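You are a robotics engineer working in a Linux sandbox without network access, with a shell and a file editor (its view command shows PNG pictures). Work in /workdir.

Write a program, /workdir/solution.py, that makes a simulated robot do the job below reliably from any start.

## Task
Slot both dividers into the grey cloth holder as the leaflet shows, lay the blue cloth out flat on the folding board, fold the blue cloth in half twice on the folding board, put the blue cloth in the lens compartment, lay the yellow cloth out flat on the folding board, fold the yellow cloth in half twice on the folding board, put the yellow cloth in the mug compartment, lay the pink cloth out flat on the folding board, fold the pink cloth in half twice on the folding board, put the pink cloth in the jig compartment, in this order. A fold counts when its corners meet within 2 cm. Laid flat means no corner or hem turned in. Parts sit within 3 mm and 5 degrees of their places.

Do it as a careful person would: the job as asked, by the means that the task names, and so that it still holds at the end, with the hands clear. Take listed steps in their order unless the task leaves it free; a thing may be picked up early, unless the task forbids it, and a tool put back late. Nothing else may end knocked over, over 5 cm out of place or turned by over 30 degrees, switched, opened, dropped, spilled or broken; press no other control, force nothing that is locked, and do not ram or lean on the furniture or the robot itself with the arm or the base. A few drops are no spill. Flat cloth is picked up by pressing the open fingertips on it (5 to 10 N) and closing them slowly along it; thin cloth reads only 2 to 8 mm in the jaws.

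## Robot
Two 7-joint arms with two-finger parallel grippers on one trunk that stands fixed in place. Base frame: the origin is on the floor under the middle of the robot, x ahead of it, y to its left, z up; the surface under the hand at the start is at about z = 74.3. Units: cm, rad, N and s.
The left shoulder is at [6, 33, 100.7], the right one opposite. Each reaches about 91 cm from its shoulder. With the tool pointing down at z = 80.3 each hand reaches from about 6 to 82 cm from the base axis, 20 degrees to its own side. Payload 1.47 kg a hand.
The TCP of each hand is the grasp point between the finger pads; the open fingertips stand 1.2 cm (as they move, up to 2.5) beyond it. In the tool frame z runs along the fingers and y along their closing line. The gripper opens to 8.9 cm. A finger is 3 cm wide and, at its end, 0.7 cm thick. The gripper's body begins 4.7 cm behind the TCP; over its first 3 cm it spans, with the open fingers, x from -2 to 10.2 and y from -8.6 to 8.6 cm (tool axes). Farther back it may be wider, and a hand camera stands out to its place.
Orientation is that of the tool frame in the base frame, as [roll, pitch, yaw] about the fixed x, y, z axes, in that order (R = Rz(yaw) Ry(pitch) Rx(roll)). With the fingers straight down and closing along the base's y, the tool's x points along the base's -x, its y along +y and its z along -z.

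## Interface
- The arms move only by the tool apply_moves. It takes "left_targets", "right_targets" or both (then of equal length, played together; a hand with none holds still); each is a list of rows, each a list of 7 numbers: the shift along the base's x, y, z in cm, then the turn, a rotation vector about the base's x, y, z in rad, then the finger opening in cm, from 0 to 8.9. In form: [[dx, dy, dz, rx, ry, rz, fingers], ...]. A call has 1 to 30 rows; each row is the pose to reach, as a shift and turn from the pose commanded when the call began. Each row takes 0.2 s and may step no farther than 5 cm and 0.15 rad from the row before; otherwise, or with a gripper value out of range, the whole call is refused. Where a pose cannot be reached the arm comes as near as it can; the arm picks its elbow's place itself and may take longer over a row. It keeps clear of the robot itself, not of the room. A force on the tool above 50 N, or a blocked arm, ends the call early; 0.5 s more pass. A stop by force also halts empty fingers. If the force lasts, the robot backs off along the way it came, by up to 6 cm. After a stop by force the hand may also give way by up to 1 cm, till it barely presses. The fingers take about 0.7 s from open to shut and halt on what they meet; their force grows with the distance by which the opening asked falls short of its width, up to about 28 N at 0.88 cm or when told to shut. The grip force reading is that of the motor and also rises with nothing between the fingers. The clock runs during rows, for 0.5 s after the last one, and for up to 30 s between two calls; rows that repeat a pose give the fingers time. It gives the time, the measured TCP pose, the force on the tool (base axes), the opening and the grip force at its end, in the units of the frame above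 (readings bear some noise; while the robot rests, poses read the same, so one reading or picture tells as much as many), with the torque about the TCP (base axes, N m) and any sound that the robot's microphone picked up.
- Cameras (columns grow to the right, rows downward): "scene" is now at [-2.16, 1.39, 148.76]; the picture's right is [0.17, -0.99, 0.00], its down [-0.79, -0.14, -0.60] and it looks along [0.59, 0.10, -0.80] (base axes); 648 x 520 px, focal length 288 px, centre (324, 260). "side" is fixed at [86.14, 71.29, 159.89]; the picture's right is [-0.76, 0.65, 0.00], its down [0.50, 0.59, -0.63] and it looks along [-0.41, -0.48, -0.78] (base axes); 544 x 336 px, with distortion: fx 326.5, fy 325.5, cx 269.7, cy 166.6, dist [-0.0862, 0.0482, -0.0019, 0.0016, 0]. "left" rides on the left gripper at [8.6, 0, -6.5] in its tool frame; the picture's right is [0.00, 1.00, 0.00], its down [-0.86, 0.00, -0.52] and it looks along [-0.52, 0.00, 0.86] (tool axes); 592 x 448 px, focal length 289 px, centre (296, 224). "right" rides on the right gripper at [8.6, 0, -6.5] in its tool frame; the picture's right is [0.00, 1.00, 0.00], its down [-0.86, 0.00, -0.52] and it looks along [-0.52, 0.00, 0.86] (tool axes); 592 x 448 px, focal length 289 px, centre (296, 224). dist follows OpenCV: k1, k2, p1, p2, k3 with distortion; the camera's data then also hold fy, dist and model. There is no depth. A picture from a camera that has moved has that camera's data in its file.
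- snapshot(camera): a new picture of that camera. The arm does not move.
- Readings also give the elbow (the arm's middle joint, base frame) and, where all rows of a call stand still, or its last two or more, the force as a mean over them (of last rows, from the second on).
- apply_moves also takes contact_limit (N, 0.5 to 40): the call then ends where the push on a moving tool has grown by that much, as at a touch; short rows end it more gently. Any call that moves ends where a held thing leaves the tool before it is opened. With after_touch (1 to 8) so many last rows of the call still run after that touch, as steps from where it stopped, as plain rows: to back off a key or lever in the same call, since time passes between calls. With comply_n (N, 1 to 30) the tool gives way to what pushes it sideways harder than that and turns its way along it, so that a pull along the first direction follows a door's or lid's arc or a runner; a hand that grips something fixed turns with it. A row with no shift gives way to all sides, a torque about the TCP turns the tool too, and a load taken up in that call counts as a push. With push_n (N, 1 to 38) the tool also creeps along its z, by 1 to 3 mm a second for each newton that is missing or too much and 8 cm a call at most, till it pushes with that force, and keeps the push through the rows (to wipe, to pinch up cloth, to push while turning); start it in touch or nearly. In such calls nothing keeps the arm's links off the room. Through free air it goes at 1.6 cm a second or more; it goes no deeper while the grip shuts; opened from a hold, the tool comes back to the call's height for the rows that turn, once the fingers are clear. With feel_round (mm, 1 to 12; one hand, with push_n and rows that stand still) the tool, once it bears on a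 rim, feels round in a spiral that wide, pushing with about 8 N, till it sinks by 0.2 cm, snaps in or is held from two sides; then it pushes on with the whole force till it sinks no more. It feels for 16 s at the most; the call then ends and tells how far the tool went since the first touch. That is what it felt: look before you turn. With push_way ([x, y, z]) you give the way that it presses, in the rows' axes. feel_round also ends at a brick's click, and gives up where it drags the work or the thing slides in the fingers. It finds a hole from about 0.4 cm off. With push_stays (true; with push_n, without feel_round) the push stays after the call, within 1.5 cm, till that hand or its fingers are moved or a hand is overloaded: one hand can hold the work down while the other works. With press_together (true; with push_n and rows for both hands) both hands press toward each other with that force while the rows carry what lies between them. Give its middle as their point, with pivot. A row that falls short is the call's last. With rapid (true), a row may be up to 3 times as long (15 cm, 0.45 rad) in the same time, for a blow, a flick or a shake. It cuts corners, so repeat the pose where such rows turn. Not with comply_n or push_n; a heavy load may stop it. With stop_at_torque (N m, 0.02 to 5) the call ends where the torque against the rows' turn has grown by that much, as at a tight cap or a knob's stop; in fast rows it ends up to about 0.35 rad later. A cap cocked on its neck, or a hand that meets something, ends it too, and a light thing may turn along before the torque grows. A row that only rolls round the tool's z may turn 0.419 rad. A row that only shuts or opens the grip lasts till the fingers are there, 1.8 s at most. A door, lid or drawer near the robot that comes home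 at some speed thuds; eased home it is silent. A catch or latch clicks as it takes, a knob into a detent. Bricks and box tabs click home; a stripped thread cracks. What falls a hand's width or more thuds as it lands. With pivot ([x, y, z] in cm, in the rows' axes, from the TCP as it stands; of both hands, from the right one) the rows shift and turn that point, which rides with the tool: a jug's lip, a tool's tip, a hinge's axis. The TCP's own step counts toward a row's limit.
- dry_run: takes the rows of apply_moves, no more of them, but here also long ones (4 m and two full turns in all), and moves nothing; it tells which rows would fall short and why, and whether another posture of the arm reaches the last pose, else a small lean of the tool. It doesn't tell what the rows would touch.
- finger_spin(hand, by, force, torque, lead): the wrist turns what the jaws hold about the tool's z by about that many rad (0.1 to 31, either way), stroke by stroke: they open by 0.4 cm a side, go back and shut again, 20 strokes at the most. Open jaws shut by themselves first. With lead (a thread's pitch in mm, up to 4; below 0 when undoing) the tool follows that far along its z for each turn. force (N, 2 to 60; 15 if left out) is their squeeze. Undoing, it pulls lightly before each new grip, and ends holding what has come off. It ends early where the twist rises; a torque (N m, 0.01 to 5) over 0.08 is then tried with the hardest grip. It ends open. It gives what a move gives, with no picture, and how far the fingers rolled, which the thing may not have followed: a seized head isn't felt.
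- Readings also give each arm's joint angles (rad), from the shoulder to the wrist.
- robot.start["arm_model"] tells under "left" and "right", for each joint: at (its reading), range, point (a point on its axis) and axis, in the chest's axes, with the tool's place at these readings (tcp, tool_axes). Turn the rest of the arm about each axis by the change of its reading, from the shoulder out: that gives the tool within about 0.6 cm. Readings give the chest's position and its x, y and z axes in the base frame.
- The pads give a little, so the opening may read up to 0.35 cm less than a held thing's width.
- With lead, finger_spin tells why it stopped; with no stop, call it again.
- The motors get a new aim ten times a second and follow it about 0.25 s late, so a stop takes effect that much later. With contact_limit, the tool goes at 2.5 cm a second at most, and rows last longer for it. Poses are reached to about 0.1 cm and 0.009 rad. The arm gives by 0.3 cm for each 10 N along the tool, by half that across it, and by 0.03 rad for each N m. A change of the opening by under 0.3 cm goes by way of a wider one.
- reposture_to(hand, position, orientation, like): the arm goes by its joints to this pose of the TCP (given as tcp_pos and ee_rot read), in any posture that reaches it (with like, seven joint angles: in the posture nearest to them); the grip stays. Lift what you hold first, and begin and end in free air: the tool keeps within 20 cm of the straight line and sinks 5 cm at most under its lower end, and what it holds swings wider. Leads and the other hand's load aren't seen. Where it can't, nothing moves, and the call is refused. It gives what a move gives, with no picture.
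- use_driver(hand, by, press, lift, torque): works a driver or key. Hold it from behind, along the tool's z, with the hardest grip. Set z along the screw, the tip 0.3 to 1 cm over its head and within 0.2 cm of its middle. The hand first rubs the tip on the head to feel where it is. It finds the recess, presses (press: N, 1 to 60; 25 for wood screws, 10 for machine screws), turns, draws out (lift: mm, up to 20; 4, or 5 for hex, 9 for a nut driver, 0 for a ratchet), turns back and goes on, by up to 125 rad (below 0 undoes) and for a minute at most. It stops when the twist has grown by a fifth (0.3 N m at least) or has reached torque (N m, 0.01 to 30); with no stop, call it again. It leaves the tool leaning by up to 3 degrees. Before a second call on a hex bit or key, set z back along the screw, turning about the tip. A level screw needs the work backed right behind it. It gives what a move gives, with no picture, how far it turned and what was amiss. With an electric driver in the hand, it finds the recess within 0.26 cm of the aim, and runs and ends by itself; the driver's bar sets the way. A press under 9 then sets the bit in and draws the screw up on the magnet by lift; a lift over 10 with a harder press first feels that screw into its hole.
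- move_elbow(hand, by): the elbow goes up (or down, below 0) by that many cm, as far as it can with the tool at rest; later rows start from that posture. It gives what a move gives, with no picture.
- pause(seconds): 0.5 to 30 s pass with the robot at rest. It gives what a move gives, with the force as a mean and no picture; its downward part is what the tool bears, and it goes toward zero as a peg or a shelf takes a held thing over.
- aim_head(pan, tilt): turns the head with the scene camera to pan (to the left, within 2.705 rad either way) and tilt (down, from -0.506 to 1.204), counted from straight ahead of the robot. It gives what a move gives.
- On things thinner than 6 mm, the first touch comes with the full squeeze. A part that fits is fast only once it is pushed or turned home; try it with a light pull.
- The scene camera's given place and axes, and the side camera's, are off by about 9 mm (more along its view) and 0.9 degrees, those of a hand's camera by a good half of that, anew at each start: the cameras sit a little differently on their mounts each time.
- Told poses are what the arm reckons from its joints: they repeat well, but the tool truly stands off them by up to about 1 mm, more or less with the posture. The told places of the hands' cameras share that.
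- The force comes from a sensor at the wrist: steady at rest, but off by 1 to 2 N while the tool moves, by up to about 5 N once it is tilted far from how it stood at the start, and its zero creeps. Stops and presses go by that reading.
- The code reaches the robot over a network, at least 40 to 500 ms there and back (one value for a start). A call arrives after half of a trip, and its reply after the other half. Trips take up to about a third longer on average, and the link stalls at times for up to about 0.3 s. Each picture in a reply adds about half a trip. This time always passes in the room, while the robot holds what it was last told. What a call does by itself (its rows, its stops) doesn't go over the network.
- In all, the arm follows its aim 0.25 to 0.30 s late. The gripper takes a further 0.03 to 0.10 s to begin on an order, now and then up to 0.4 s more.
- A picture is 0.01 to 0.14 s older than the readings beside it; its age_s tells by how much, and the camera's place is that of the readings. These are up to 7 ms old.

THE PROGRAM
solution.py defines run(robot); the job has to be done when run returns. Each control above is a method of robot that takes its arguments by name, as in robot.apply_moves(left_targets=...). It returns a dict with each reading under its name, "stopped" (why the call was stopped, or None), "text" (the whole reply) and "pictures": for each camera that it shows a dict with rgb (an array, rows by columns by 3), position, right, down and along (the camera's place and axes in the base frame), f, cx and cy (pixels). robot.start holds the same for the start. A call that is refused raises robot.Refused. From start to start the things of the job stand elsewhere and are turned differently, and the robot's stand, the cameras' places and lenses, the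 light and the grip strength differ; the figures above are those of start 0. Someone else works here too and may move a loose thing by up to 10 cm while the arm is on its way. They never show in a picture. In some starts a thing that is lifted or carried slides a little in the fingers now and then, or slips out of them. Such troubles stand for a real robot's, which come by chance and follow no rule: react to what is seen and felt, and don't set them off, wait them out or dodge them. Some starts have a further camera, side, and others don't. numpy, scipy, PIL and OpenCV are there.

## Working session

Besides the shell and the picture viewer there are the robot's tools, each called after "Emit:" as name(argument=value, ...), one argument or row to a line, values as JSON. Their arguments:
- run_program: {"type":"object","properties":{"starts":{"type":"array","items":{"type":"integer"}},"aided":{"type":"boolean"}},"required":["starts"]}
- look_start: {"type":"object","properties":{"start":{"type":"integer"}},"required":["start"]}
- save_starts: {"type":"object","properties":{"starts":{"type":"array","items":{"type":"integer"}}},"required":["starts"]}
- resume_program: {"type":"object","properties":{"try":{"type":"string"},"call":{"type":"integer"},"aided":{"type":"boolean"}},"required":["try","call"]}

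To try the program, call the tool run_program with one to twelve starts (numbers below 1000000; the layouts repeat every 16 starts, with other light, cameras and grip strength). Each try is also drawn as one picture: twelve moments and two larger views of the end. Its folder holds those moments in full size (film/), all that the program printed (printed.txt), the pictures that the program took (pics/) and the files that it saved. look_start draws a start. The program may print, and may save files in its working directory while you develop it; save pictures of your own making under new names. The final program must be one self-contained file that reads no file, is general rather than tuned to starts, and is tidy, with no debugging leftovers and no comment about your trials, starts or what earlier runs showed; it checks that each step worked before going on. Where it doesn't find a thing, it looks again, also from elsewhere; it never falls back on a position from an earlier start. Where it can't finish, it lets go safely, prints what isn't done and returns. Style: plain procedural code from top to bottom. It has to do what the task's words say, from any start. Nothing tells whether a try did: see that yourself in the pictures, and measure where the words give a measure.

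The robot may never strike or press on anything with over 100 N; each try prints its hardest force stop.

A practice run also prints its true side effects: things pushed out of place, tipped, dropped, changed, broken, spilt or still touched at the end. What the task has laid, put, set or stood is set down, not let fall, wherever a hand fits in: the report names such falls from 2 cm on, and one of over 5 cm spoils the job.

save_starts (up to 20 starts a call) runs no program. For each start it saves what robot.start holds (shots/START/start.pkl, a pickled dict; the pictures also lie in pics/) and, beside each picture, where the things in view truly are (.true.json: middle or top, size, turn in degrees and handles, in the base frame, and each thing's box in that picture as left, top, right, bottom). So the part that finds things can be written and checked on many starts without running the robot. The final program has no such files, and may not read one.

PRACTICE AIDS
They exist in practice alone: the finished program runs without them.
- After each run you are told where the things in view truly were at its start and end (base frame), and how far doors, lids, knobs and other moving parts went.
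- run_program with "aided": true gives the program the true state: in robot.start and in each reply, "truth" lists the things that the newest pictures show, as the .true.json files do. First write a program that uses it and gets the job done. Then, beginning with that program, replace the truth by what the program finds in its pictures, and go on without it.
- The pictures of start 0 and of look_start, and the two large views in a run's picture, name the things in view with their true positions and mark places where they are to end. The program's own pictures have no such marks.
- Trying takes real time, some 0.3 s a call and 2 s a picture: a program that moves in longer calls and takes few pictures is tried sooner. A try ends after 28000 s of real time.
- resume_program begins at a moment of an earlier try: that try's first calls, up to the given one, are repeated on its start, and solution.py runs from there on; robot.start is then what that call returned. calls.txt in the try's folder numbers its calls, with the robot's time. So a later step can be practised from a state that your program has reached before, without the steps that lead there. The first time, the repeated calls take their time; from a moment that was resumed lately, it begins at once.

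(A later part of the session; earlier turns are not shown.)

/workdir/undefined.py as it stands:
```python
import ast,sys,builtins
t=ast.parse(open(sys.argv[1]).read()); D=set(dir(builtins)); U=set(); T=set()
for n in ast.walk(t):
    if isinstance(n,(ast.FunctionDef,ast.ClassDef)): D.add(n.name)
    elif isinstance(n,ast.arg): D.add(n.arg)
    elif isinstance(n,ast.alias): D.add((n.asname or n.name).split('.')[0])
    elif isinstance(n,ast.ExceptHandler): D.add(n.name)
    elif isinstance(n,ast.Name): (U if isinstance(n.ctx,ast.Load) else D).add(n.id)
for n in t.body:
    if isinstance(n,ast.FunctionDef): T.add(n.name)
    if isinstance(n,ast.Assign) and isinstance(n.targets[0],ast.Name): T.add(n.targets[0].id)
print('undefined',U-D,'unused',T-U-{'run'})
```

Emit:
run_program(
  starts=[144,145,146,148,149,150,151,154,157,159],
  aided=true,
)

```text
start 144: the program ran to its end; ended at 364 s after 168 calls; force stops 0; side effects: none; picture: runs/049_start144/film.png
truly, at the start (base frame, cm): green divider middle [69.0, 13.5, 76.6], turned -90.0 degrees; orange divider middle [73.0, 13.5, 76.6], turned -90.0 degrees; blue cloth middle [42.8, 45.5, 75.4], its own corners [[48.0, 37.5, 75.8], [54.5, 53.0, 74.2], [35.3, 55.5, 74.1], [33.3, 38.0, 74.4]], 47% lying open; folding board top [50.0, 13.5, 74.3], turned 90.0 degrees; lens compartment top [43.9, -14.9, 74.4], turned 90.0 degrees; yellow cloth middle [54.8, 43.5, 75.5], its own corners [[49.5, 34.4, 74.1], [58.7, 34.6, 74.1], [60.0, 50.8, 74.1], [49.6, 49.1, 74.1]], 31% lying open; mug compartment top [43.9, -32.1, 74.4], turned 90.0 degrees; pink cloth middle [71.2, 47.3, 75.2], its own corners [[81.6, 38.4, 74.7], [78.9, 58.6, 74.1], [64.5, 56.0, 74.1], [61.1, 38.2, 74.1]], 51%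 lying open; jig compartment top [61.1, -14.9, 74.4], turned 90.0 degrees
truly, at the end (base frame, cm): green divider middle [52.5, -23.6, 76.6], turned -90.0 degrees; orange divider middle [52.5, -23.5, 76.6], turned 180.0 degrees; blue cloth middle [42.8, 45.5, 75.4], its own corners [[48.0, 37.5, 75.8], [54.5, 53.0, 74.2], [35.3, 55.5, 74.1], [33.3, 38.0, 74.4]], 47% lying open; folding board top [50.0, 13.5, 74.3], turned 90.0 degrees; lens compartment top [43.9, -14.9, 74.4], turned 90.0 degrees; yellow cloth middle [54.8, 43.5, 75.5], its own corners [[49.5, 34.4, 74.1], [58.7, 34.6, 74.1], [60.0, 50.8, 74.1], [49.6, 49.1, 74.1]], 31% lying open; mug compartment top [43.9, -32.1, 74.4], turned 90.0 degrees; pink cloth middle [71.2, 47.3, 75.2], its own corners [[81.6, 38.4, 74.7], [78.9, 58.6, 74.1], [64.5, 56.0, 74.1], [61.1, 38.2, 74.1]], 51% lying open; jig compartment top [61.1, -14.9, 74.4], turned 90.0 degrees

start 145: the program ran to its end; ended at 340 s after 172 calls; force stops 0; side effects: none; picture: runs/049_start145/film.png
truly, at the start (base frame, cm): green divider middle [69.0, -1.5, 76.6], turned -90.0 degrees; orange divider middle [77.2, 0.7, 76.2], turned -89.0 degrees; blue cloth middle [42.3, 26.6, 75.4], its own corners [[49.4, 18.3, 74.1], [53.6, 33.0, 77.0], [33.2, 36.2, 74.1], [31.7, 15.2, 74.2]], 53% lying open; folding board top [50.0, -1.5, 74.3], turned 90.0 degrees; lens compartment top [43.9, -29.9, 74.4], turned 90.0 degrees; yellow cloth middle [54.8, 28.6, 75.5], its own corners [[49.1, 19.6, 74.1], [58.7, 19.6, 74.1], [60.0, 35.8, 74.1], [49.7, 34.2, 74.1]], 31% lying open; mug compartment top [43.9, -47.1, 74.4], turned 90.0 degrees; pink cloth middle [73.4, 33.4, 74.1], its own corners [[85.0,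 18.2, 74.1], [88.5, 44.0, 74.2], [62.5, 47.7, 74.1], [59.8, 22.5, 76.7]], 100% lying open; jig compartment top [61.1, -29.9, 74.4], turned 90.0 degrees
truly, at the end (base frame, cm): green divider middle [52.5, -38.5, 76.6], turned 90.0 degrees; orange divider middle [52.5, -38.5, 76.6], turned 180.0 degrees; blue cloth middle [42.3, 26.6, 75.4], its own corners [[49.4, 18.3, 74.1], [53.6, 33.0, 77.0], [33.2, 36.2, 74.1], [31.7, 15.2, 74.2]], 53% lying open; folding board top [50.0, -1.5, 74.3], turned 90.0 degrees; lens compartment top [43.9, -29.9, 74.4], turned 90.0 degrees; yellow cloth middle [54.8, 28.6, 75.5], its own corners [[49.1, 19.6, 74.1], [58.7, 19.6, 74.1], [60.0, 35.8, 74.1], [49.7, 34.2, 74.1]], 31% lying open; mug compartment top [43.9, -47.1, 74.4], turned 90.0 degrees; pink cloth middle [73.4, 33.4, 74.1], its own corners [[85.0, 18.2, 74.1], [88.5, 44.0, 74.2], [62.5, 47.7, 74.1], [59.8, 22.5, 76.7]], 100% lying open; jig compartment top [61.1, -29.9, 74.4], turned 90.0 degrees

start 146: the program ran to its end; ended at 493 s after 214 calls; force stops 0; side effects: none; picture: runs/049_start146/film.png
truly, at the start (base frame, cm): green divider middle [59.0, -21.5, 76.6], turned -90.0 degrees; orange divider middle [63.0, -21.5, 76.6], turned -90.0 degrees; blue cloth middle [33.2, 11.3, 75.5], its own corners [[40.1, 2.6, 77.0], [45.5, 19.4, 74.2], [25.6, 20.7, 74.1], [27.1, 0.9, 74.3]], 44% lying open; folding board top [40.0, -21.5, 74.3], turned 90.0 degrees; lens compartment top [33.9, -49.9, 74.4], turned 90.0 degrees; yellow cloth middle [44.8, 8.5, 75.5], its own corners [[39.1, -0.5, 74.1], [48.6, -0.4, 74.1], [50.0, 15.8, 74.1], [39.6, 14.2, 74.1]], 31% lying open; mug compartment top [33.9, -67.1, 74.4], turned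 90.0 degrees; pink cloth middle [63.1, 11.6, 74.2], its own corners [[75.2, -3.1, 74.1], [77.8, 22.6, 74.2], [51.7, 25.6, 74.1], [49.7, 0.0, 76.1]], 100% lying open; jig compartment top [51.1, -49.9, 74.4], turned 90.0 degrees; leaflet middle [75.1, -25.7, 87.3], turned -92.0 degrees
truly, at the end (base frame, cm): green divider middle [42.5, -58.5, 76.6], turned -90.0 degrees; orange divider middle [42.5, -58.5, 76.6], turned -180.0 degrees; blue cloth middle [33.2, 11.3, 75.5], its own corners [[40.1, 2.6, 77.0], [45.5, 19.4, 74.2], [25.6, 20.7, 74.1], [27.1, 0.9, 74.3]], 44% lying open; folding board top [40.0, -21.5, 74.3], turned 90.0 degrees; lens compartment top [33.9, -49.9, 74.4], turned 90.0 degrees; yellow cloth middle [44.8, 8.5, 75.5], its own corners [[39.1, -0.5, 74.1], [48.6, -0.4, 74.1], [50.0, 15.8, 74.1], [39.6, 14.2, 74.1]], 31% lying open; mug compartment top [33.9, -67.1, 74.4], turned 90.0 degrees; pink cloth middle [63.1, 11.6, 74.2], its own corners [[75.2, -3.1, 74.1], [77.8, 22.6, 74.2], [51.7, 25.6, 74.1], [49.7, 0.0, 76.1]], 100% lying open; jig compartment top [51.1, -49.9, 74.4], turned 90.0 degrees

start 148: the program ran to its end; ended at 353 s after 185 calls; force stops 0; side effects: none; picture: runs/049_start148/film.png
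truly, at the start (base frame, cm): green divider middle [64.0, -6.5, 76.6], turned -90.0 degrees; orange divider middle [67.9, -6.8, 76.6], turned -90.0 degrees; blue cloth middle [35.3, 20.9, 75.2], its own corners [[38.3, 11.7, 74.1], [44.9, 29.6, 76.2], [28.0, 30.6, 74.1], [25.9, 11.8, 74.3]], 50% lying open; folding board top [45.0, -6.5, 74.3], turned 90.0 degrees; lens compartment top [38.9, -34.9, 74.4], turned 90.0 degrees; yellow cloth middle [49.8, 23.5, 75.5], its own corners [[44.6, 14.4, 74.1], [53.7, 14.6, 74.1], [55.0, 30.8, 74.1], [44.6, 29.2, 74.1]], 31% lying open; mug compartment top [38.9, -52.1, 74.4], turned 90.0 degrees; pink cloth middle [69.0, 25.9, 74.1], its own corners [[83.0, 12.9, 74.1], [82.2, 38.8, 74.2], [55.9, 38.3, 74.1], [56.7, 12.6, 74.2]], 100% lying open; jig compartment top [56.1, -34.9, 74.4], turned 90.0 degrees
truly, at the end (base frame, cm): green divider middle [47.5, -43.4, 76.6], turned -90.0 degrees; orange divider middle [47.5, -43.5, 76.6], turned 180.0 degrees; blue cloth middle [35.3, 20.9, 75.2], its own corners [[38.3, 11.7, 74.1], [44.9, 29.6, 76.2], [28.0, 30.6, 74.1], [25.9, 11.8, 74.3]], 50% lying open; folding board top [45.0, -6.5, 74.3], turned 90.0 degrees; lens compartment top [38.9, -34.9, 74.4], turned 90.0 degrees; yellow cloth middle [49.8, 23.5, 75.5], its own corners [[44.6, 14.4, 74.1], [53.7, 14.6, 74.1], [55.0, 30.8, 74.1], [44.6, 29.2, 74.1]], 31% lying open; mug compartment top [38.9, -52.1, 74.4], turned 90.0 degrees; pink cloth middle [69.0, 25.9, 74.1], its own corners [[83.0, 12.9, 74.1], [82.2, 38.8, 74.2], [55.9, 38.3, 74.1], [56.7, 12.6, 74.2]], 100% lying open; jig compartment top [56.1, -34.9, 74.4], turned 90.0 degrees

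start 149: the program ran to its end; ended at 428 s after 209 calls; force stops 0; side effects: none; picture: runs/049_start149/film.png
truly, at the start (base frame, cm): green divider middle [64.0, 3.5, 76.6], turned -90.0 degrees; orange divider middle [68.0, 3.5, 76.6], turned -90.0 degrees; blue cloth middle [35.7, 30.4, 75.4], its own corners [[42.7, 25.4, 74.1], [43.9, 39.6, 76.7], [27.9, 39.2, 74.1], [29.2, 20.8, 74.1]], 44% lying open; folding board top [45.0, 3.5, 74.3], turned 90.0 degrees; lens compartment top [38.9, -24.9, 74.4], turned 90.0 degrees; yellow cloth middle [49.8, 33.5, 75.5], its own corners [[44.1, 24.6, 74.1], [53.7, 24.6, 74.1], [55.0, 40.8, 74.1], [44.6, 39.2, 74.1]], 31% lying open; mug compartment top [38.9, -42.1, 74.4], turned 90.0 degrees; pink cloth middle [65.0, 32.4, 75.5], its own corners [[60.4, 24.3, 74.1], [67.0, 21.6, 74.2], [68.9, 42.8, 74.3], [59.6, 39.9, 74.1]], 32% lying open; jig compartment top [56.1, -24.9, 74.4], turned 90.0 degrees
truly, at the end (base frame, cm): green divider middle [47.5, -33.5, 76.6], turned -90.0 degrees; orange divider middle [47.5, -33.4, 76.6], turned -180.0 degrees; blue cloth middle [35.7, 30.4, 75.4], its own corners [[42.7, 25.4, 74.1], [43.9, 39.6, 76.7], [27.9, 39.2, 74.1], [29.2, 20.8, 74.1]], 44% lying open; folding board top [45.0, 3.5, 74.3], turned 90.0 degrees; lens compartment top [38.9, -24.9, 74.4], turned 90.0 degrees; yellow cloth middle [49.8, 33.5, 75.5], its own corners [[44.1, 24.6, 74.1], [53.7, 24.6, 74.1], [55.0, 40.8, 74.1], [44.6, 39.2, 74.1]], 31% lying open; mug compartment top [38.9, -42.1, 74.4], turned 90.0 degrees; pink cloth middle [65.0, 32.4, 75.5], its own corners [[60.4, 24.3, 74.1], [67.0, 21.6, 74.2], [68.9, 42.8, 74.3], [59.6, 39.9, 74.1]], 32%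 lying open; jig compartment top [56.1, -24.9, 74.4], turned 90.0 degrees

start 150: the program ran to its end; ended at 289 s after 160 calls; force stops 0; side effects: none; picture: runs/049_start150/film.png
truly, at the start (base frame, cm): green divider middle [69.0, 3.5, 76.6], turned -90.0 degrees; orange divider middle [73.0, 3.5, 76.6], turned -90.0 degrees; blue cloth middle [42.0, 37.3, 75.3], its own corners [[48.7, 29.5, 74.1], [53.2, 46.7, 74.4], [34.3, 47.0, 76.3], [33.0, 29.3, 74.4]], 50% lying open; folding board top [50.0, 3.5, 74.3], turned 90.0 degrees; lens compartment top [43.9, -24.9, 74.4], turned 90.0 degrees; yellow cloth middle [54.8, 33.5, 75.5], its own corners [[49.1, 24.5, 74.1], [58.7, 24.6, 74.1], [60.0, 40.8, 74.1], [49.6, 39.2, 74.1]], 31% lying open; mug compartment top [43.9, -42.1, 74.4], turned 90.0 degrees; pink cloth middle [73.8, 37.6, 75.2], its own corners [[82.4, 28.5, 74.1], [82.2, 48.0, 74.1], [66.2, 46.8, 74.1], [63.6, 29.1, 74.1]], 50% lying open; jig compartment top [61.1, -24.9, 74.4], turned 90.0 degrees
truly, at the end (base frame, cm): green divider middle [52.4, -33.4, 76.6], turned -90.0 degrees; orange divider middle [52.5, -33.5, 76.6], turned 180.0 degrees; blue cloth middle [42.0, 37.3, 75.3], its own corners [[48.7, 29.5, 74.1], [53.2, 46.7, 74.4], [34.3, 47.0, 76.3], [33.0, 29.3, 74.4]], 50% lying open; folding board top [50.0, 3.5, 74.3], turned 90.0 degrees; lens compartment top [43.9, -24.9, 74.4], turned 90.0 degrees; yellow cloth middle [54.8, 33.5, 75.5], its own corners [[49.1, 24.5, 74.1], [58.7, 24.6, 74.1], [60.0, 40.8, 74.1], [49.6, 39.2, 74.1]], 31% lying open; mug compartment top [43.9, -42.1, 74.4], turned 90.0 degrees; pink cloth middle [73.8, 37.6, 75.2], its own corners [[82.4, 28.5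, 74.1], [82.2, 48.0, 74.1], [66.2, 46.8, 74.1], [63.6, 29.1, 74.1]], 50% lying open; jig compartment top [61.1, -24.9, 74.4], turned 90.0 degrees

start 151: the program ran to its end; ended at 278 s after 150 calls; force stops 0; side effects: none; picture: runs/049_start151/film.png
truly, at the start (base frame, cm): green divider middle [64.0, -1.5, 76.6], turned -90.0 degrees; orange divider middle [68.0, -1.5, 76.6], turned -90.0 degrees; blue cloth middle [37.6, 30.0, 75.6], its own corners [[44.1, 23.2, 76.3], [49.0, 38.5, 75.2], [30.2, 40.3, 75.3], [28.9, 19.4, 74.8]], 44% lying open; folding board top [45.0, -1.5, 74.3], turned 90.0 degrees; lens compartment top [38.9, -29.9, 74.4], turned 90.0 degrees; yellow cloth middle [49.8, 28.5, 75.5], its own corners [[44.1, 19.5, 74.1], [53.7, 19.6, 74.1], [55.0, 35.8, 74.1], [44.6, 34.2, 74.1]], 31% lying open; mug compartment top [38.9, -47.1, 74.4], turned 90.0 degrees; pink cloth middle [67.1, 31.9, 75.2], its own corners [[75.2, 23.7, 74.6], [74.8, 41.8, 74.1], [57.6, 40.5, 74.1], [57.9, 22.5, 74.1]], 47% lying open; jig compartment top [56.1, -29.9, 74.4], turned 90.0 degrees; leaflet middle [81.4, 4.9, 87.3], turned -89.0 degrees
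truly, at the end (base frame, cm): green divider middle [47.5, -38.5, 76.6], turned -90.0 degrees; orange divider middle [47.5, -38.5, 76.6], turned -180.0 degrees; blue cloth middle [37.6, 30.0, 75.6], its own corners [[44.1, 23.2, 76.3], [49.0, 38.5, 75.2], [30.2, 40.3, 75.3], [28.9, 19.4, 74.8]], 44% lying open; folding board top [45.0, -1.5, 74.3], turned 90.0 degrees; lens compartment top [38.9, -29.9, 74.4], turned 90.0 degrees; yellow cloth middle [49.8, 28.5, 75.5], its own corners [[44.1, 19.5, 74.1], [53.7, 19.6, 74.1], [55.0, 35.8, 74.1], [44.6, 34.2, 74.1]], 31% lying open; mug compartment top [38.9, -47.1, 74.4], turned 90.0 degrees; pink cloth middle [67.1, 31.9, 75.2], its own corners [[75.2, 23.7, 74.6], [74.8, 41.8, 74.1], [57.6, 40.5, 74.1], [57.9, 22.5, 74.1]], 47% lying open; jig compartment top [56.1, -29.9, 74.4], turned 90.0 degrees

start 154: the program ran to its end; ended at 329 s after 171 calls; force stops 0; side effects: none; picture: runs/049_start154/film.png
truly, at the start (base frame, cm): green divider middle [64.0, 3.5, 76.6], turned -90.0 degrees; orange divider middle [70.3, 3.2, 76.2], turned -91.0 degrees; blue cloth middle [38.0, 36.1, 75.3], its own corners [[45.8, 27.2, 76.0], [50.5, 44.4, 74.7], [31.5, 46.6, 74.1], [31.0, 23.9, 74.8]], 52% lying open; folding board top [45.0, 3.5, 74.3], turned 90.0 degrees; lens compartment top [38.9, -24.9, 74.4], turned 90.0 degrees; yellow cloth middle [49.8, 33.5, 75.5], its own corners [[44.0, 24.5, 74.1], [53.7, 24.6, 74.1], [55.0, 40.8, 74.1], [44.6, 39.2, 74.1]], 31% lying open; mug compartment top [38.9, -42.1, 74.4], turned 90.0 degrees; pink cloth middle [65.1, 35.2, 75.3], its own corners [[73.9, 25.0, 74.1], [73.3, 45.8, 74.1], [57.2, 44.5, 74.1], [55.6, 27.6, 74.1]], 50%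 lying open; jig compartment top [56.1, -24.9, 74.4], turned 90.0 degrees; leaflet middle [82.4, 2.2, 87.3], turned -89.0 degrees
truly, at the end (base frame, cm): green divider middle [47.6, -33.5, 76.6], turned -90.0 degrees; orange divider middle [47.5, -33.4, 76.6], turned -180.0 degrees; blue cloth middle [38.0, 36.1, 75.3], its own corners [[45.8, 27.2, 76.0], [50.5, 44.4, 74.7], [31.5, 46.6, 74.1], [31.0, 23.9, 74.8]], 52% lying open; folding board top [45.0, 3.5, 74.3], turned 90.0 degrees; lens compartment top [38.9, -24.9, 74.4], turned 90.0 degrees; yellow cloth middle [49.8, 33.5, 75.5], its own corners [[44.0, 24.5, 74.1], [53.7, 24.6, 74.1], [55.0, 40.8, 74.1], [44.6, 39.2, 74.1]], 31% lying open; mug compartment top [38.9, -42.1, 74.4], turned 90.0 degrees; pink cloth middle [65.1, 35.2, 75.3], its own corners [[73.9, 25.0, 74.1], [73.3, 45.8, 74.1], [57.2, 44.5, 74.1], [55.6, 27.6, 74.1]], 50% lying open; jig compartment top [56.1, -24.9, 74.4], turned 90.0 degrees

start 157: the program ran to its end; ended at 296 s after 152 calls; force stops 0; side effects: none; picture: runs/049_start157/film.png
truly, at the start (base frame, cm): green divider middle [59.0, -31.5, 76.6], turned -90.0 degrees; orange divider middle [63.0, -31.5, 76.6], turned -90.0 degrees; blue cloth middle [34.0, 3.1, 75.6], its own corners [[41.7, -4.7, 76.8], [45.8, 12.1, 74.1], [25.0, 10.7, 75.1], [26.9, -10.1, 74.3]], 52% lying open; folding board top [40.0, -31.5, 74.3], turned 90.0 degrees; lens compartment top [33.9, -59.9, 74.4], turned 90.0 degrees; yellow cloth middle [44.8, -1.5, 75.5], its own corners [[39.0, -10.5, 74.1], [48.7, -10.4, 74.1], [50.0, 5.8, 74.1], [39.6, 4.1, 74.1]], 31% lying open; mug compartment top [33.9, -77.1, 74.4], turned 90.0 degrees; pink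 cloth middle [60.9, 2.3, 75.3], its own corners [[67.2, -5.5, 75.4], [72.4, 10.6, 74.1], [51.2, 9.8, 74.4], [50.9, -7.6, 74.1]], 48% lying open; jig compartment top [51.1, -59.9, 74.4], turned 90.0 degrees; leaflet middle [79.0, -22.8, 87.3], turned -83.0 degrees
truly, at the end (base frame, cm): green divider middle [42.4, -68.5, 76.6], turned -90.0 degrees; orange divider middle [42.4, -68.6, 76.6], turned 180.0 degrees; blue cloth middle [34.0, 3.1, 75.6], its own corners [[41.7, -4.7, 76.8], [45.8, 12.1, 74.1], [25.0, 10.7, 75.1], [26.9, -10.1, 74.3]], 52% lying open; folding board top [40.0, -31.5, 74.3], turned 90.0 degrees; lens compartment top [33.9, -59.9, 74.4], turned 90.0 degrees; yellow cloth middle [44.8, -1.5, 75.5], its own corners [[39.0, -10.5, 74.1], [48.7, -10.4, 74.1], [50.0, 5.8, 74.1], [39.6, 4.1, 74.1]], 31% lying open; mug compartment top [33.9, -77.1, 74.4], turned 90.0 degrees; pink cloth middle [60.9, 2.3, 75.3], its own corners [[67.2, -5.5, 75.4], [72.4, 10.6, 74.1], [51.2, 9.8, 74.4], [50.9, -7.6, 74.1]], 48% lying open; jig compartment top [51.1, -59.9, 74.4], turned 90.0 degrees

start 159: the program ran to its end; ended at 332 s after 149 calls; force stops 0; side effects: none; picture: runs/049_start159/film.png
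truly, at the start (base frame, cm): green divider middle [74.0, 2.9, 76.6], turned -90.0 degrees; orange divider middle [78.0, 3.5, 76.6], turned -90.0 degrees; blue cloth middle [50.0, 34.2, 76.0], its own corners [[56.5, 25.9, 74.1], [60.2, 42.3, 75.9], [43.1, 44.4, 76.2], [41.4, 22.9, 74.1]], 49% lying open; folding board top [55.0, 3.5, 74.3], turned 90.0 degrees; lens compartment top [48.9, -24.9, 74.4], turned 90.0 degrees; yellow cloth middle [59.8, 33.5, 75.5], its own corners [[54.3, 24.4, 74.1], [63.7, 24.6, 74.1], [65.0, 40.8, 74.1], [54.6, 39.2, 74.1]], 31% lying open; mug compartment top [48.9, -42.1, 74.4], turned 90.0 degrees; pink cloth middle [75.5, 34.7, 75.2], its own corners [[86.0, 25.6, 74.7], [84.2, 45.4, 74.1], [66.3, 43.2, 74.1], [67.4, 24.5, 74.1]], 51% lying open; jig compartment top [66.1, -24.9, 74.4], turned 90.0 degrees
truly, at the end (base frame, cm): green divider middle [57.5, -33.5, 76.6], turned -90.0 degrees; orange divider middle [57.5, -33.5, 76.6], turned 180.0 degrees; blue cloth middle [50.0, 34.2, 76.0], its own corners [[56.5, 25.9, 74.1], [60.2, 42.3, 75.9], [43.1, 44.4, 76.2], [41.4, 22.9, 74.1]], 49% lying open; folding board top [55.0, 3.5, 74.3], turned 90.0 degrees; lens compartment top [48.9, -24.9, 74.4], turned 90.0 degrees; yellow cloth middle [59.8, 33.5, 75.5], its own corners [[54.3, 24.4, 74.1], [63.7, 24.6, 74.1], [65.0, 40.8, 74.1], [54.6, 39.2, 74.1]], 31% lying open; mug compartment top [48.9, -42.1, 74.4], turned 90.0 degrees; pink cloth middle [75.5, 34.7, 75.2], its own corners [[86.0, 25.6, 74.7], [84.2, 45.4, 74.1], [66.3, 43.2, 74.1], [67.4, 24.5, 74.1]], 51% lying open; jig compartment top [66.1, -24.9, 74.4], turned 90.0 degrees
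```

```bash
cd /workdir; ls; wc -l src/*; cat mk.sh; cat ed.py
```

```text
__pycache__
af.py
all.py
at.sh
cc.py
colstat.py
d1.py
d2.py
d3.py
d4.py
d40.py
d40b.py
d5.py
d6.py
d7.py
d8.py
d9.py
ed.py
exp
f1.py
f1m.py
f2.py
first.py
flat.py
flat2.py
hg.py
kn.py
last.sh
lg.py
looks.py
m39.py
marks.py
mk.py
mk.sh
mont.py
off.py
pics
pics.py
pid.py
pp.py
res.py
runs
s36.py
s38.py
s40.py
seq.py
shape.py
shots
sl.py
solution.py
src
src_017
src_018
src_025
src_035
src_036
src_038
src_040
src_042
src_045
src_046
src_048
st.py
stages.py
start0
t1.py
t10.py
t11.py
t12.py
t13.py
t2.py
t3.py
t4.py
t5.py
t6.py
t7.py
t8.py
t9.py
t_cal.py
t_cal2.py
undefined.py
view
zo.py
zoom.py
zs.py
zs1.py
zz.py
  115 src/00_head.py
  132 src/10_motion.py
   89 src/20_camera.py
  216 src/30_survey.py
  323 src/40_dividers.py
  129 src/45_outline.py
  434 src/50_cloth.py
  249 src/60_fold.py
   44 src/99_run.py
 1731 total
#!/bin/bash
cd /workdir; cat src/*.py exp/dbg.py "$@" > solution.py; python3 -m py_compile solution.py; python3 undefined.py solution.py; date
import re,glob
def sub(name, new):
    for path in glob.glob('/workdir/src/*.py'):
        s=open(path).read()
        m=re.search(r'^def '+name+r'\(.*?(?=^def |^# -----|\Z)', s, re.S|re.M)
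        if m:
            open(path,'w').write(s[:m.start()]+(new.strip('\n')+'\n\n\n' if new.strip() else '')+s[m.end():]); return
    raise KeyError(name)
def rep(old, new):
    hits=[p for p in glob.glob('/workdir/src/*.py') for _ in range(open(p).read().count(old))]
    assert len(hits)==1,(old,hits)
    s=open(hits[0]).read(); open(hits[0],'w').write(s.replace(old,new))
```

```bash
cd /workdir; cat src/00_head.py src/10_motion.py src/20_camera.py
```

```text
"""Slot two dividers into the cloth holder, then lay out, fold and stow three cloths.

A hand pose is the vector (x, y, z, yaw, lean x, lean y, opening): the place of the shut
fingertips, the direction in which the hand camera stands out, the angle by which the
fingers point away from straight down, and the finger opening. Units are cm, rad and N.
"""
import contextlib
import itertools

import cv2
import numpy as np
from scipy.ndimage import gaussian_filter1d, maximum_filter1d
from scipy.optimize import least_squares
from scipy.spatial.transform import Rotation

# The robot.
HANDS = ("left", "right")
SIDE = {"left": 1, "right": -1}
OTHER = {"left": "right", "right": "left"}
TIP = 2.45              # shut fingertips beyond the TCP
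WIDE = 8.9              # full finger opening
FINGER = 3.0            # width of a finger
FINGER_LINK = 5.5       # the fingers swing on links this long, and so draw back as they open
HAND_LENGTH = 27.15     # fingertips to wrist, along the tool
WRIST_OFFSET = 7.6      # tool axis to wrist
ARM_LENGTH = 64.9       # shoulder to wrist, stretched
HANDS_APART = 13.0      # least distance between the shut hands
PLATFORM = 16.1         # front edge of the plate that the arms stand on
DOWN = [0, 0, -1]
UP = np.array([0, 0, 1])
CAMERA_AT = np.array([8.6, 0.0, -6.5 - TIP])    # from the fingertips, in tool axes

# The things.
WORK_LEVEL = 74.3       # rough height of the work surface, till it has been touched
BOARD = 32.0
BOARD_THICK = 0.3
CLOTH = 26.0
GRID = 13.23            # spacing of the white lines on the folding board
HOLDER = 34.2
HOLDER_FLOOR = 0.1      # above the top of the board
DIVIDER_LENGTH = 33.8
DIVIDER_THICK = 0.4
DIVIDER_HEIGHT = 4.5
BITE = 4.7              # from a cloth's edge to the inner finger, for a pinch
INSET = 1.6             # from the other edge to the middle of the fingers
HANG = 23.0             # of a cloth, below the fingers that hold its hem
SCOOP_ROLL = 0.62       # of the hand that grips a cloth at the table's edge
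SCOOP_DEPTH = {2: 2.5, 4: 3.2}      # from the cloth's edge to those fingertips, by its layers
FLAP = 0.4              # how much farther than that the edge falls when it is turned over and let go
DIP = 0.11              # tilt at which a divider's first end goes into its slot
SLOTS = {"green": np.pi / 2, "orange": 0.0}     # in the leaflet's order, as yaw in the holder
NOTCH = {"green": 1, "orange": -1}              # up or down
SEARCH_PLACES = [(0, 0, 0), (0, 32, 0), (20, 32, 0), (0, 55, 0), (0, -37, 0), (20, 0, 0)]       # round the board
LABELS = {"blue": (-8.6, 8.6, 0), "yellow": (-8.6, -8.6, 0), "pink": (8.6, 8.6, 0)}
HUES = {"blue": (214, 22), "yellow": (46, 15), "pink": (350, 22), "green": (137, 28), "orange": (21, 10)}
TINTS = {"blue": (-1, 0, 1), "yellow": (0.4, 0.6, -1.2), "pink": (1, -1.5, 0.5)}      # weights of red, green, blue


class Unfinished(Exception):
    """A step of the job could not be completed."""


# ---------------------------------------------------------------- geometry

def unit(v):
    return np.asarray(v, float) / max(np.linalg.norm(v), 1e-9)


def heading(angle):
    return np.array([np.cos(angle), np.sin(angle)])


def bearing(v):
    return np.arctan2(v[1], v[0])


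def wrapped(angle, near=0.0, period=2 * np.pi):
    return near + (angle - near + period / 2) % period - period / 2


def from_frame(frame, points):
    """Base coordinates of points given in a level frame (x, y, z, yaw)."""
    return Rotation.from_euler("z", frame[3]).apply(np.array(points, float)) + frame[:3]


def into_frame(frame, points):
    return Rotation.from_euler("z", -frame[3]).apply(np.array(points, float) - frame[:3])


def pose(xy, z, yaw, lean=(0.0, 0.0), opening=0.0):
    return np.array([xy[0], xy[1], z, yaw, lean[0], lean[1], opening], float)


def changed(q, xy=None, z=None, yaw=None, lean=None, opening=None, by=None):
    q = np.array(q, float)
    for where, value in ((slice(0, 2), xy), (2, z), (3, yaw), (slice(4, 6), lean), (6, opening)):
        if value is not None:
            q[where] = value
    if by is not None:
        q[:len(by)] += by
    return q


def tool_axes(q):
    turn = Rotation.from_rotvec([q[5], -q[4], 0]) * Rotation.from_euler("z", q[3])
    return turn.as_matrix() * [1, -1, -1]


def pose_of(tip, axes, near_yaw, opening):
    down = axes[:, 2]
    lean = unit(down[:2]) * np.arctan2(np.hypot(*down[:2]), -down[2])
    out = Rotation.from_rotvec([-lean[1], lean[0], 0]).apply(axes[:, 0].copy())
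    return pose(tip, tip[2], wrapped(bearing(out), near_yaw), lean, opening)


def swung(q, pivot, turn):
    """A pose, turned about a point by a rotation vector."""
    rotation = Rotation.from_rotvec(turn)
    return pose_of(pivot + rotation.apply(q[:3] - pivot), rotation.as_matrix() @ tool_axes(q), q[3] + turn[2], q[6])


def drawn_back(opening):
    """How much shorter the fingers are at an opening than at their longest."""
    return FINGER_LINK - np.sqrt(FINGER_LINK ** 2 - (opening / 2 - 0.9) ** 2)


# ---------------------------------------------------------------- moving

def connect(robot):
    """The record of all that is known of the robot and the things."""
    start = robot.start
    job = {"robot": robot, "pose": {}, "aim": {}, "shoulder": {}, "mount": {}, "slotted": 0}
    job["opening"] = {h: min(start[h + "_opening"], WIDE) for h in HANDS}
    for hand in HANDS:
        joint = np.array(start["arm_model"][hand]["point"][0])
        job["shoulder"][hand] = start["chest position"] + joint @ np.array(start["chest axes"])
    take_readings(job, start)
    return job


def take_readings(job, reply):
    job["reply"] = reply
    for hand in HANDS:
        axes = Rotation.from_euler("xyz", reply[hand + "_ee_rot"]).as_matrix()
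        tip = reply[hand + "_tcp_pos"] + TIP * axes[:, 2]
        near = azimuth(job, hand, tip) + SIDE[hand] * reply[hand + "_joint angles"][6]
        job["pose"][hand] = pose_of(tip, axes, near, job["opening"][hand])
    return reply


def azimuth(job, hand, point):
    """Direction from the shoulder to a point: the yaw at which the wrist is in mid range."""
    return bearing(np.asarray(point)[:2] - job["shoulder"][hand][:2])


def stretch(job, hand, q):
    """Distance from the shoulder to the wrist at a pose."""
    down = tool_axes(q)[:, 2]
    span = q[:3] - HAND_LENGTH * down - job["shoulder"][hand]
    along = span @ down
    return np.hypot(along, np.linalg.norm(span - along * down) - WRIST_OFFSET)


def within_reach(job, hand, q):
    """The pose, leaning no more than the arm needs to get there."""
    q = np.array(q, float)
    for _ in range(25):
        if stretch(job, hand, q) < ARM_LENGTH - 2.5:
            break
        q[4:6] += 0.03 * heading(azimuth(job, hand, q))
    return q


def fell_short(reply):
    return bool(reply["stopped"]) or "out of reach" in reply["text"]


def send(job, rows, **options):
    for hand in rows:
        job["opening"][hand] = rows[hand][-1][6]
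        job["aim"].pop(hand, None)
    targets = {h + "_targets": np.array(rows[h], float).tolist() for h in rows}
    return take_readings(job, job["robot"].apply_moves(**targets, **options))


def row_between(start, end):
    first, last = tool_axes(start), tool_axes(end)
    shift = end[:3] - start[:3] - TIP * (last - first)[:, 2]
    return [*shift, *Rotation.from_matrix(last @ first.T).as_rotvec(), np.clip(end[6], 0, WIDE)]


def commanded(job, hand):
    """The pose that the hand was last told to take, as far as that is known."""
    return job["aim"].get(hand, job["pose"][hand])


def move(job, ways, step=4.3, turn=0.13, hold=0, **options):
    """Take each hand through its poses, in time with the other. True if it got to the end."""
    ways = {h: np.vstack([commanded(job, h), way]) for h, way in ways.items()}
    legs = np.diff(np.array(list(ways.values())), axis=1)
    counts = np.maximum(np.linalg.norm(legs[..., :3], axis=2) / step,
                        np.linalg.norm(legs[..., 3:6], axis=2) / turn).max(axis=0)
    times = [i + k / n for i, n in enumerate(counts.astype(int) + 1) for k in range(1, n + 1)]
    times += times[-1:] * hold
    for part in np.array_split(times, (len(times) + 29) // 30):
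        poses = {h: np.transpose([np.interp(part, range(len(way)), c) for c in way.T]) for h, way in ways.items()}
        rows = {h: [row_between(commanded(job, h), q) for q in poses[h]] for h in ways}
        if fell_short(send(job, rows, **options)):
            return False
        for hand in ways:
            lag = job["pose"][hand] - poses[hand][-1]
            if np.abs(lag[:3]).max() < 0.25 and np.abs(lag[3:6]).max() < 0.025:
                job["aim"][hand] = poses[hand][-1] + 0.4 * lag
    return True


def set_fingers(job, hands, opening, rows=1, **options):
    """Open or shut the fingers evenly over some rows, with the arms at rest."""
    steps = {h: np.linspace(job["opening"][h], opening, rows + 1)[1:] for h in hands}
    return send(job, {h: [[0] * 6 + [w] for w in steps[h]] for h in hands}, **options)


def touch_down(job, hand, lowest, force=3.0, step=0.25):
    """Lower the hand till it meets something. The fingertips' height then, or None."""
    if move(job, {hand: changed(commanded(job, hand), z=lowest)}, step=step, contact_limit=force):
        return None
    return job["pose"][hand][2]


def rise(job, hands, z, **options):
    move(job, {h: changed(commanded(job, h), z=max(z, job["pose"][h][2])) for h in hands}, **options)


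def untwist(job, hand):
    """Bring an arm that has wound itself up back to its plain posture, with the hand where it is."""
    joints = job["reply"][hand + "_joint angles"]
    if abs(joints[2]) > 1.2 or abs(joints[4]) > 1.2:
        q = job["pose"][hand]
        ahead = azimuth(job, hand, q)
        like = [ahead, 0, 0, joints[3], 0, abs(joints[5]), SIDE[hand] * (q[3] - ahead)]
        with contextlib.suppress(job["robot"].Refused):
            take_readings(job, job["robot"].reposture_to(
                hand=hand, position=job["reply"][hand + "_tcp_pos"], orientation=job["reply"][hand + "_ee_rot"],
                like=[float(angle) for angle in like]))
            job["aim"].pop(hand, None)


# ---------------------------------------------------------------- seeing

def photo(job, camera):
    return dict(job["robot"].snapshot(camera=camera)["pictures"][camera], camera=camera)


def mounted(picture, mounts):
    """The picture with its camera's place and axes corrected for how it sits on its mount."""
    mount = mounts.get(picture["camera"], np.zeros(6))
    axes = np.column_stack([picture["right"], picture["down"], picture["along"]])
    return dict(picture, eye=picture["position"] + axes @ mount[:3],
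                axes=axes @ Rotation.from_rotvec(mount[3:6]).as_matrix())


def look(job, camera):
    return mounted(photo(job, camera), job["mount"])


def project(view, points):
    local = (np.asarray(points, float) - view["eye"]) @ view["axes"]
    return local[..., :2] / np.maximum(local[..., 2:], 1e-3) * view["f"] + [view["cx"], view["cy"]] - 0.5


def rays(view, pixels):
    flat = (np.asarray(pixels, float) + 0.5 - [view["cx"], view["cy"]]) / view["f"]
    return np.concatenate([flat, np.ones_like(flat[..., :1])], axis=-1) @ view["axes"].T


def on_level(view, pixels, z):
    way = rays(view, pixels)
    return view["eye"] + way * (z - view["eye"][2]) / way[..., 2:]


def in_picture(view, pixels, margin=2):
    size = np.array(view["rgb"].shape[1::-1])
    return np.all((pixels >= margin) & (pixels <= size - 1 - margin), axis=-1)


def level_grid(low, high, z, per_cm):
    """Points of a level rectangle, with x along the columns and y along the rows."""
    xs, ys = np.meshgrid(*(np.arange(a, b, 1 / per_cm) for a, b in zip(low, high)))
    return np.dstack([xs, ys, np.full_like(xs, z)])


def resample(view, image, points):
    """What an image of this view shows at a grid of points, and which of them it shows."""
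    pixels = np.clip(project(view, points), -9, 9999).astype(np.float32)
    return cv2.remap(image, pixels[..., 0], pixels[..., 1], cv2.INTER_LINEAR), in_picture(view, pixels)


def viewing_pose(job, hand, target, height, yaw, slant):
    """A pose whose camera looks down on the target past the open fingers, as steeply as it can."""
    target = np.asarray(target, float)[:3]
    outward = heading(azimuth(job, hand, target))
    for more in np.arange(0, 0.8, 0.04):
        q = pose((0, 0), 0, yaw, 0.33 * heading(yaw) + slant + more * outward, WIDE)
        axes = tool_axes(q)
        q[:3] = target - axes @ (height * np.array([-np.sin(0.33), 0, np.cos(0.33)]) + CAMERA_AT)
        if stretch(job, hand, q) < ARM_LENGTH - 3:
            break
    return q


def look_at(job, hand, target, height=34.0, yaw=None, slant=(0.0, 0.0)):
    ahead = azimuth(job, hand, target)
    yaw = ahead if yaw is None else wrapped(yaw, ahead)
    move(job, {hand: viewing_pose(job, hand, target, height, yaw, slant)}, hold=2)
    return look(job, hand)


def colourfulness(view, colour):
    """Per pixel, the saturation if the hue is that of the named colour, and else zero."""
    hue, spread = HUES[colour]
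    hsv = cv2.cvtColor(cv2.GaussianBlur(view["rgb"].astype(np.float32), (0, 0), 0.7), cv2.COLOR_RGB2HSV)
    near = np.abs(wrapped(hsv[..., 0], hue, 360) - hue) < spread
    return hsv[..., 1] * near * (hsv[..., 2] > 20)


def patches(mask, least):
    """Outlines of a mask's patches of at least so many pixels, the largest first."""
    found = cv2.findContours(mask.astype(np.uint8), cv2.RETR_EXTERNAL, cv2.CHAIN_APPROX_NONE)[0]
    return sorted((c[:, 0] for c in found if cv2.contourArea(c) >= least), key=cv2.contourArea, reverse=True)


def middle_of(outline):
    moments = cv2.moments(np.asarray(outline, np.float32))
    return np.array([moments["m10"], moments["m01"]]) / moments["m00"]
```

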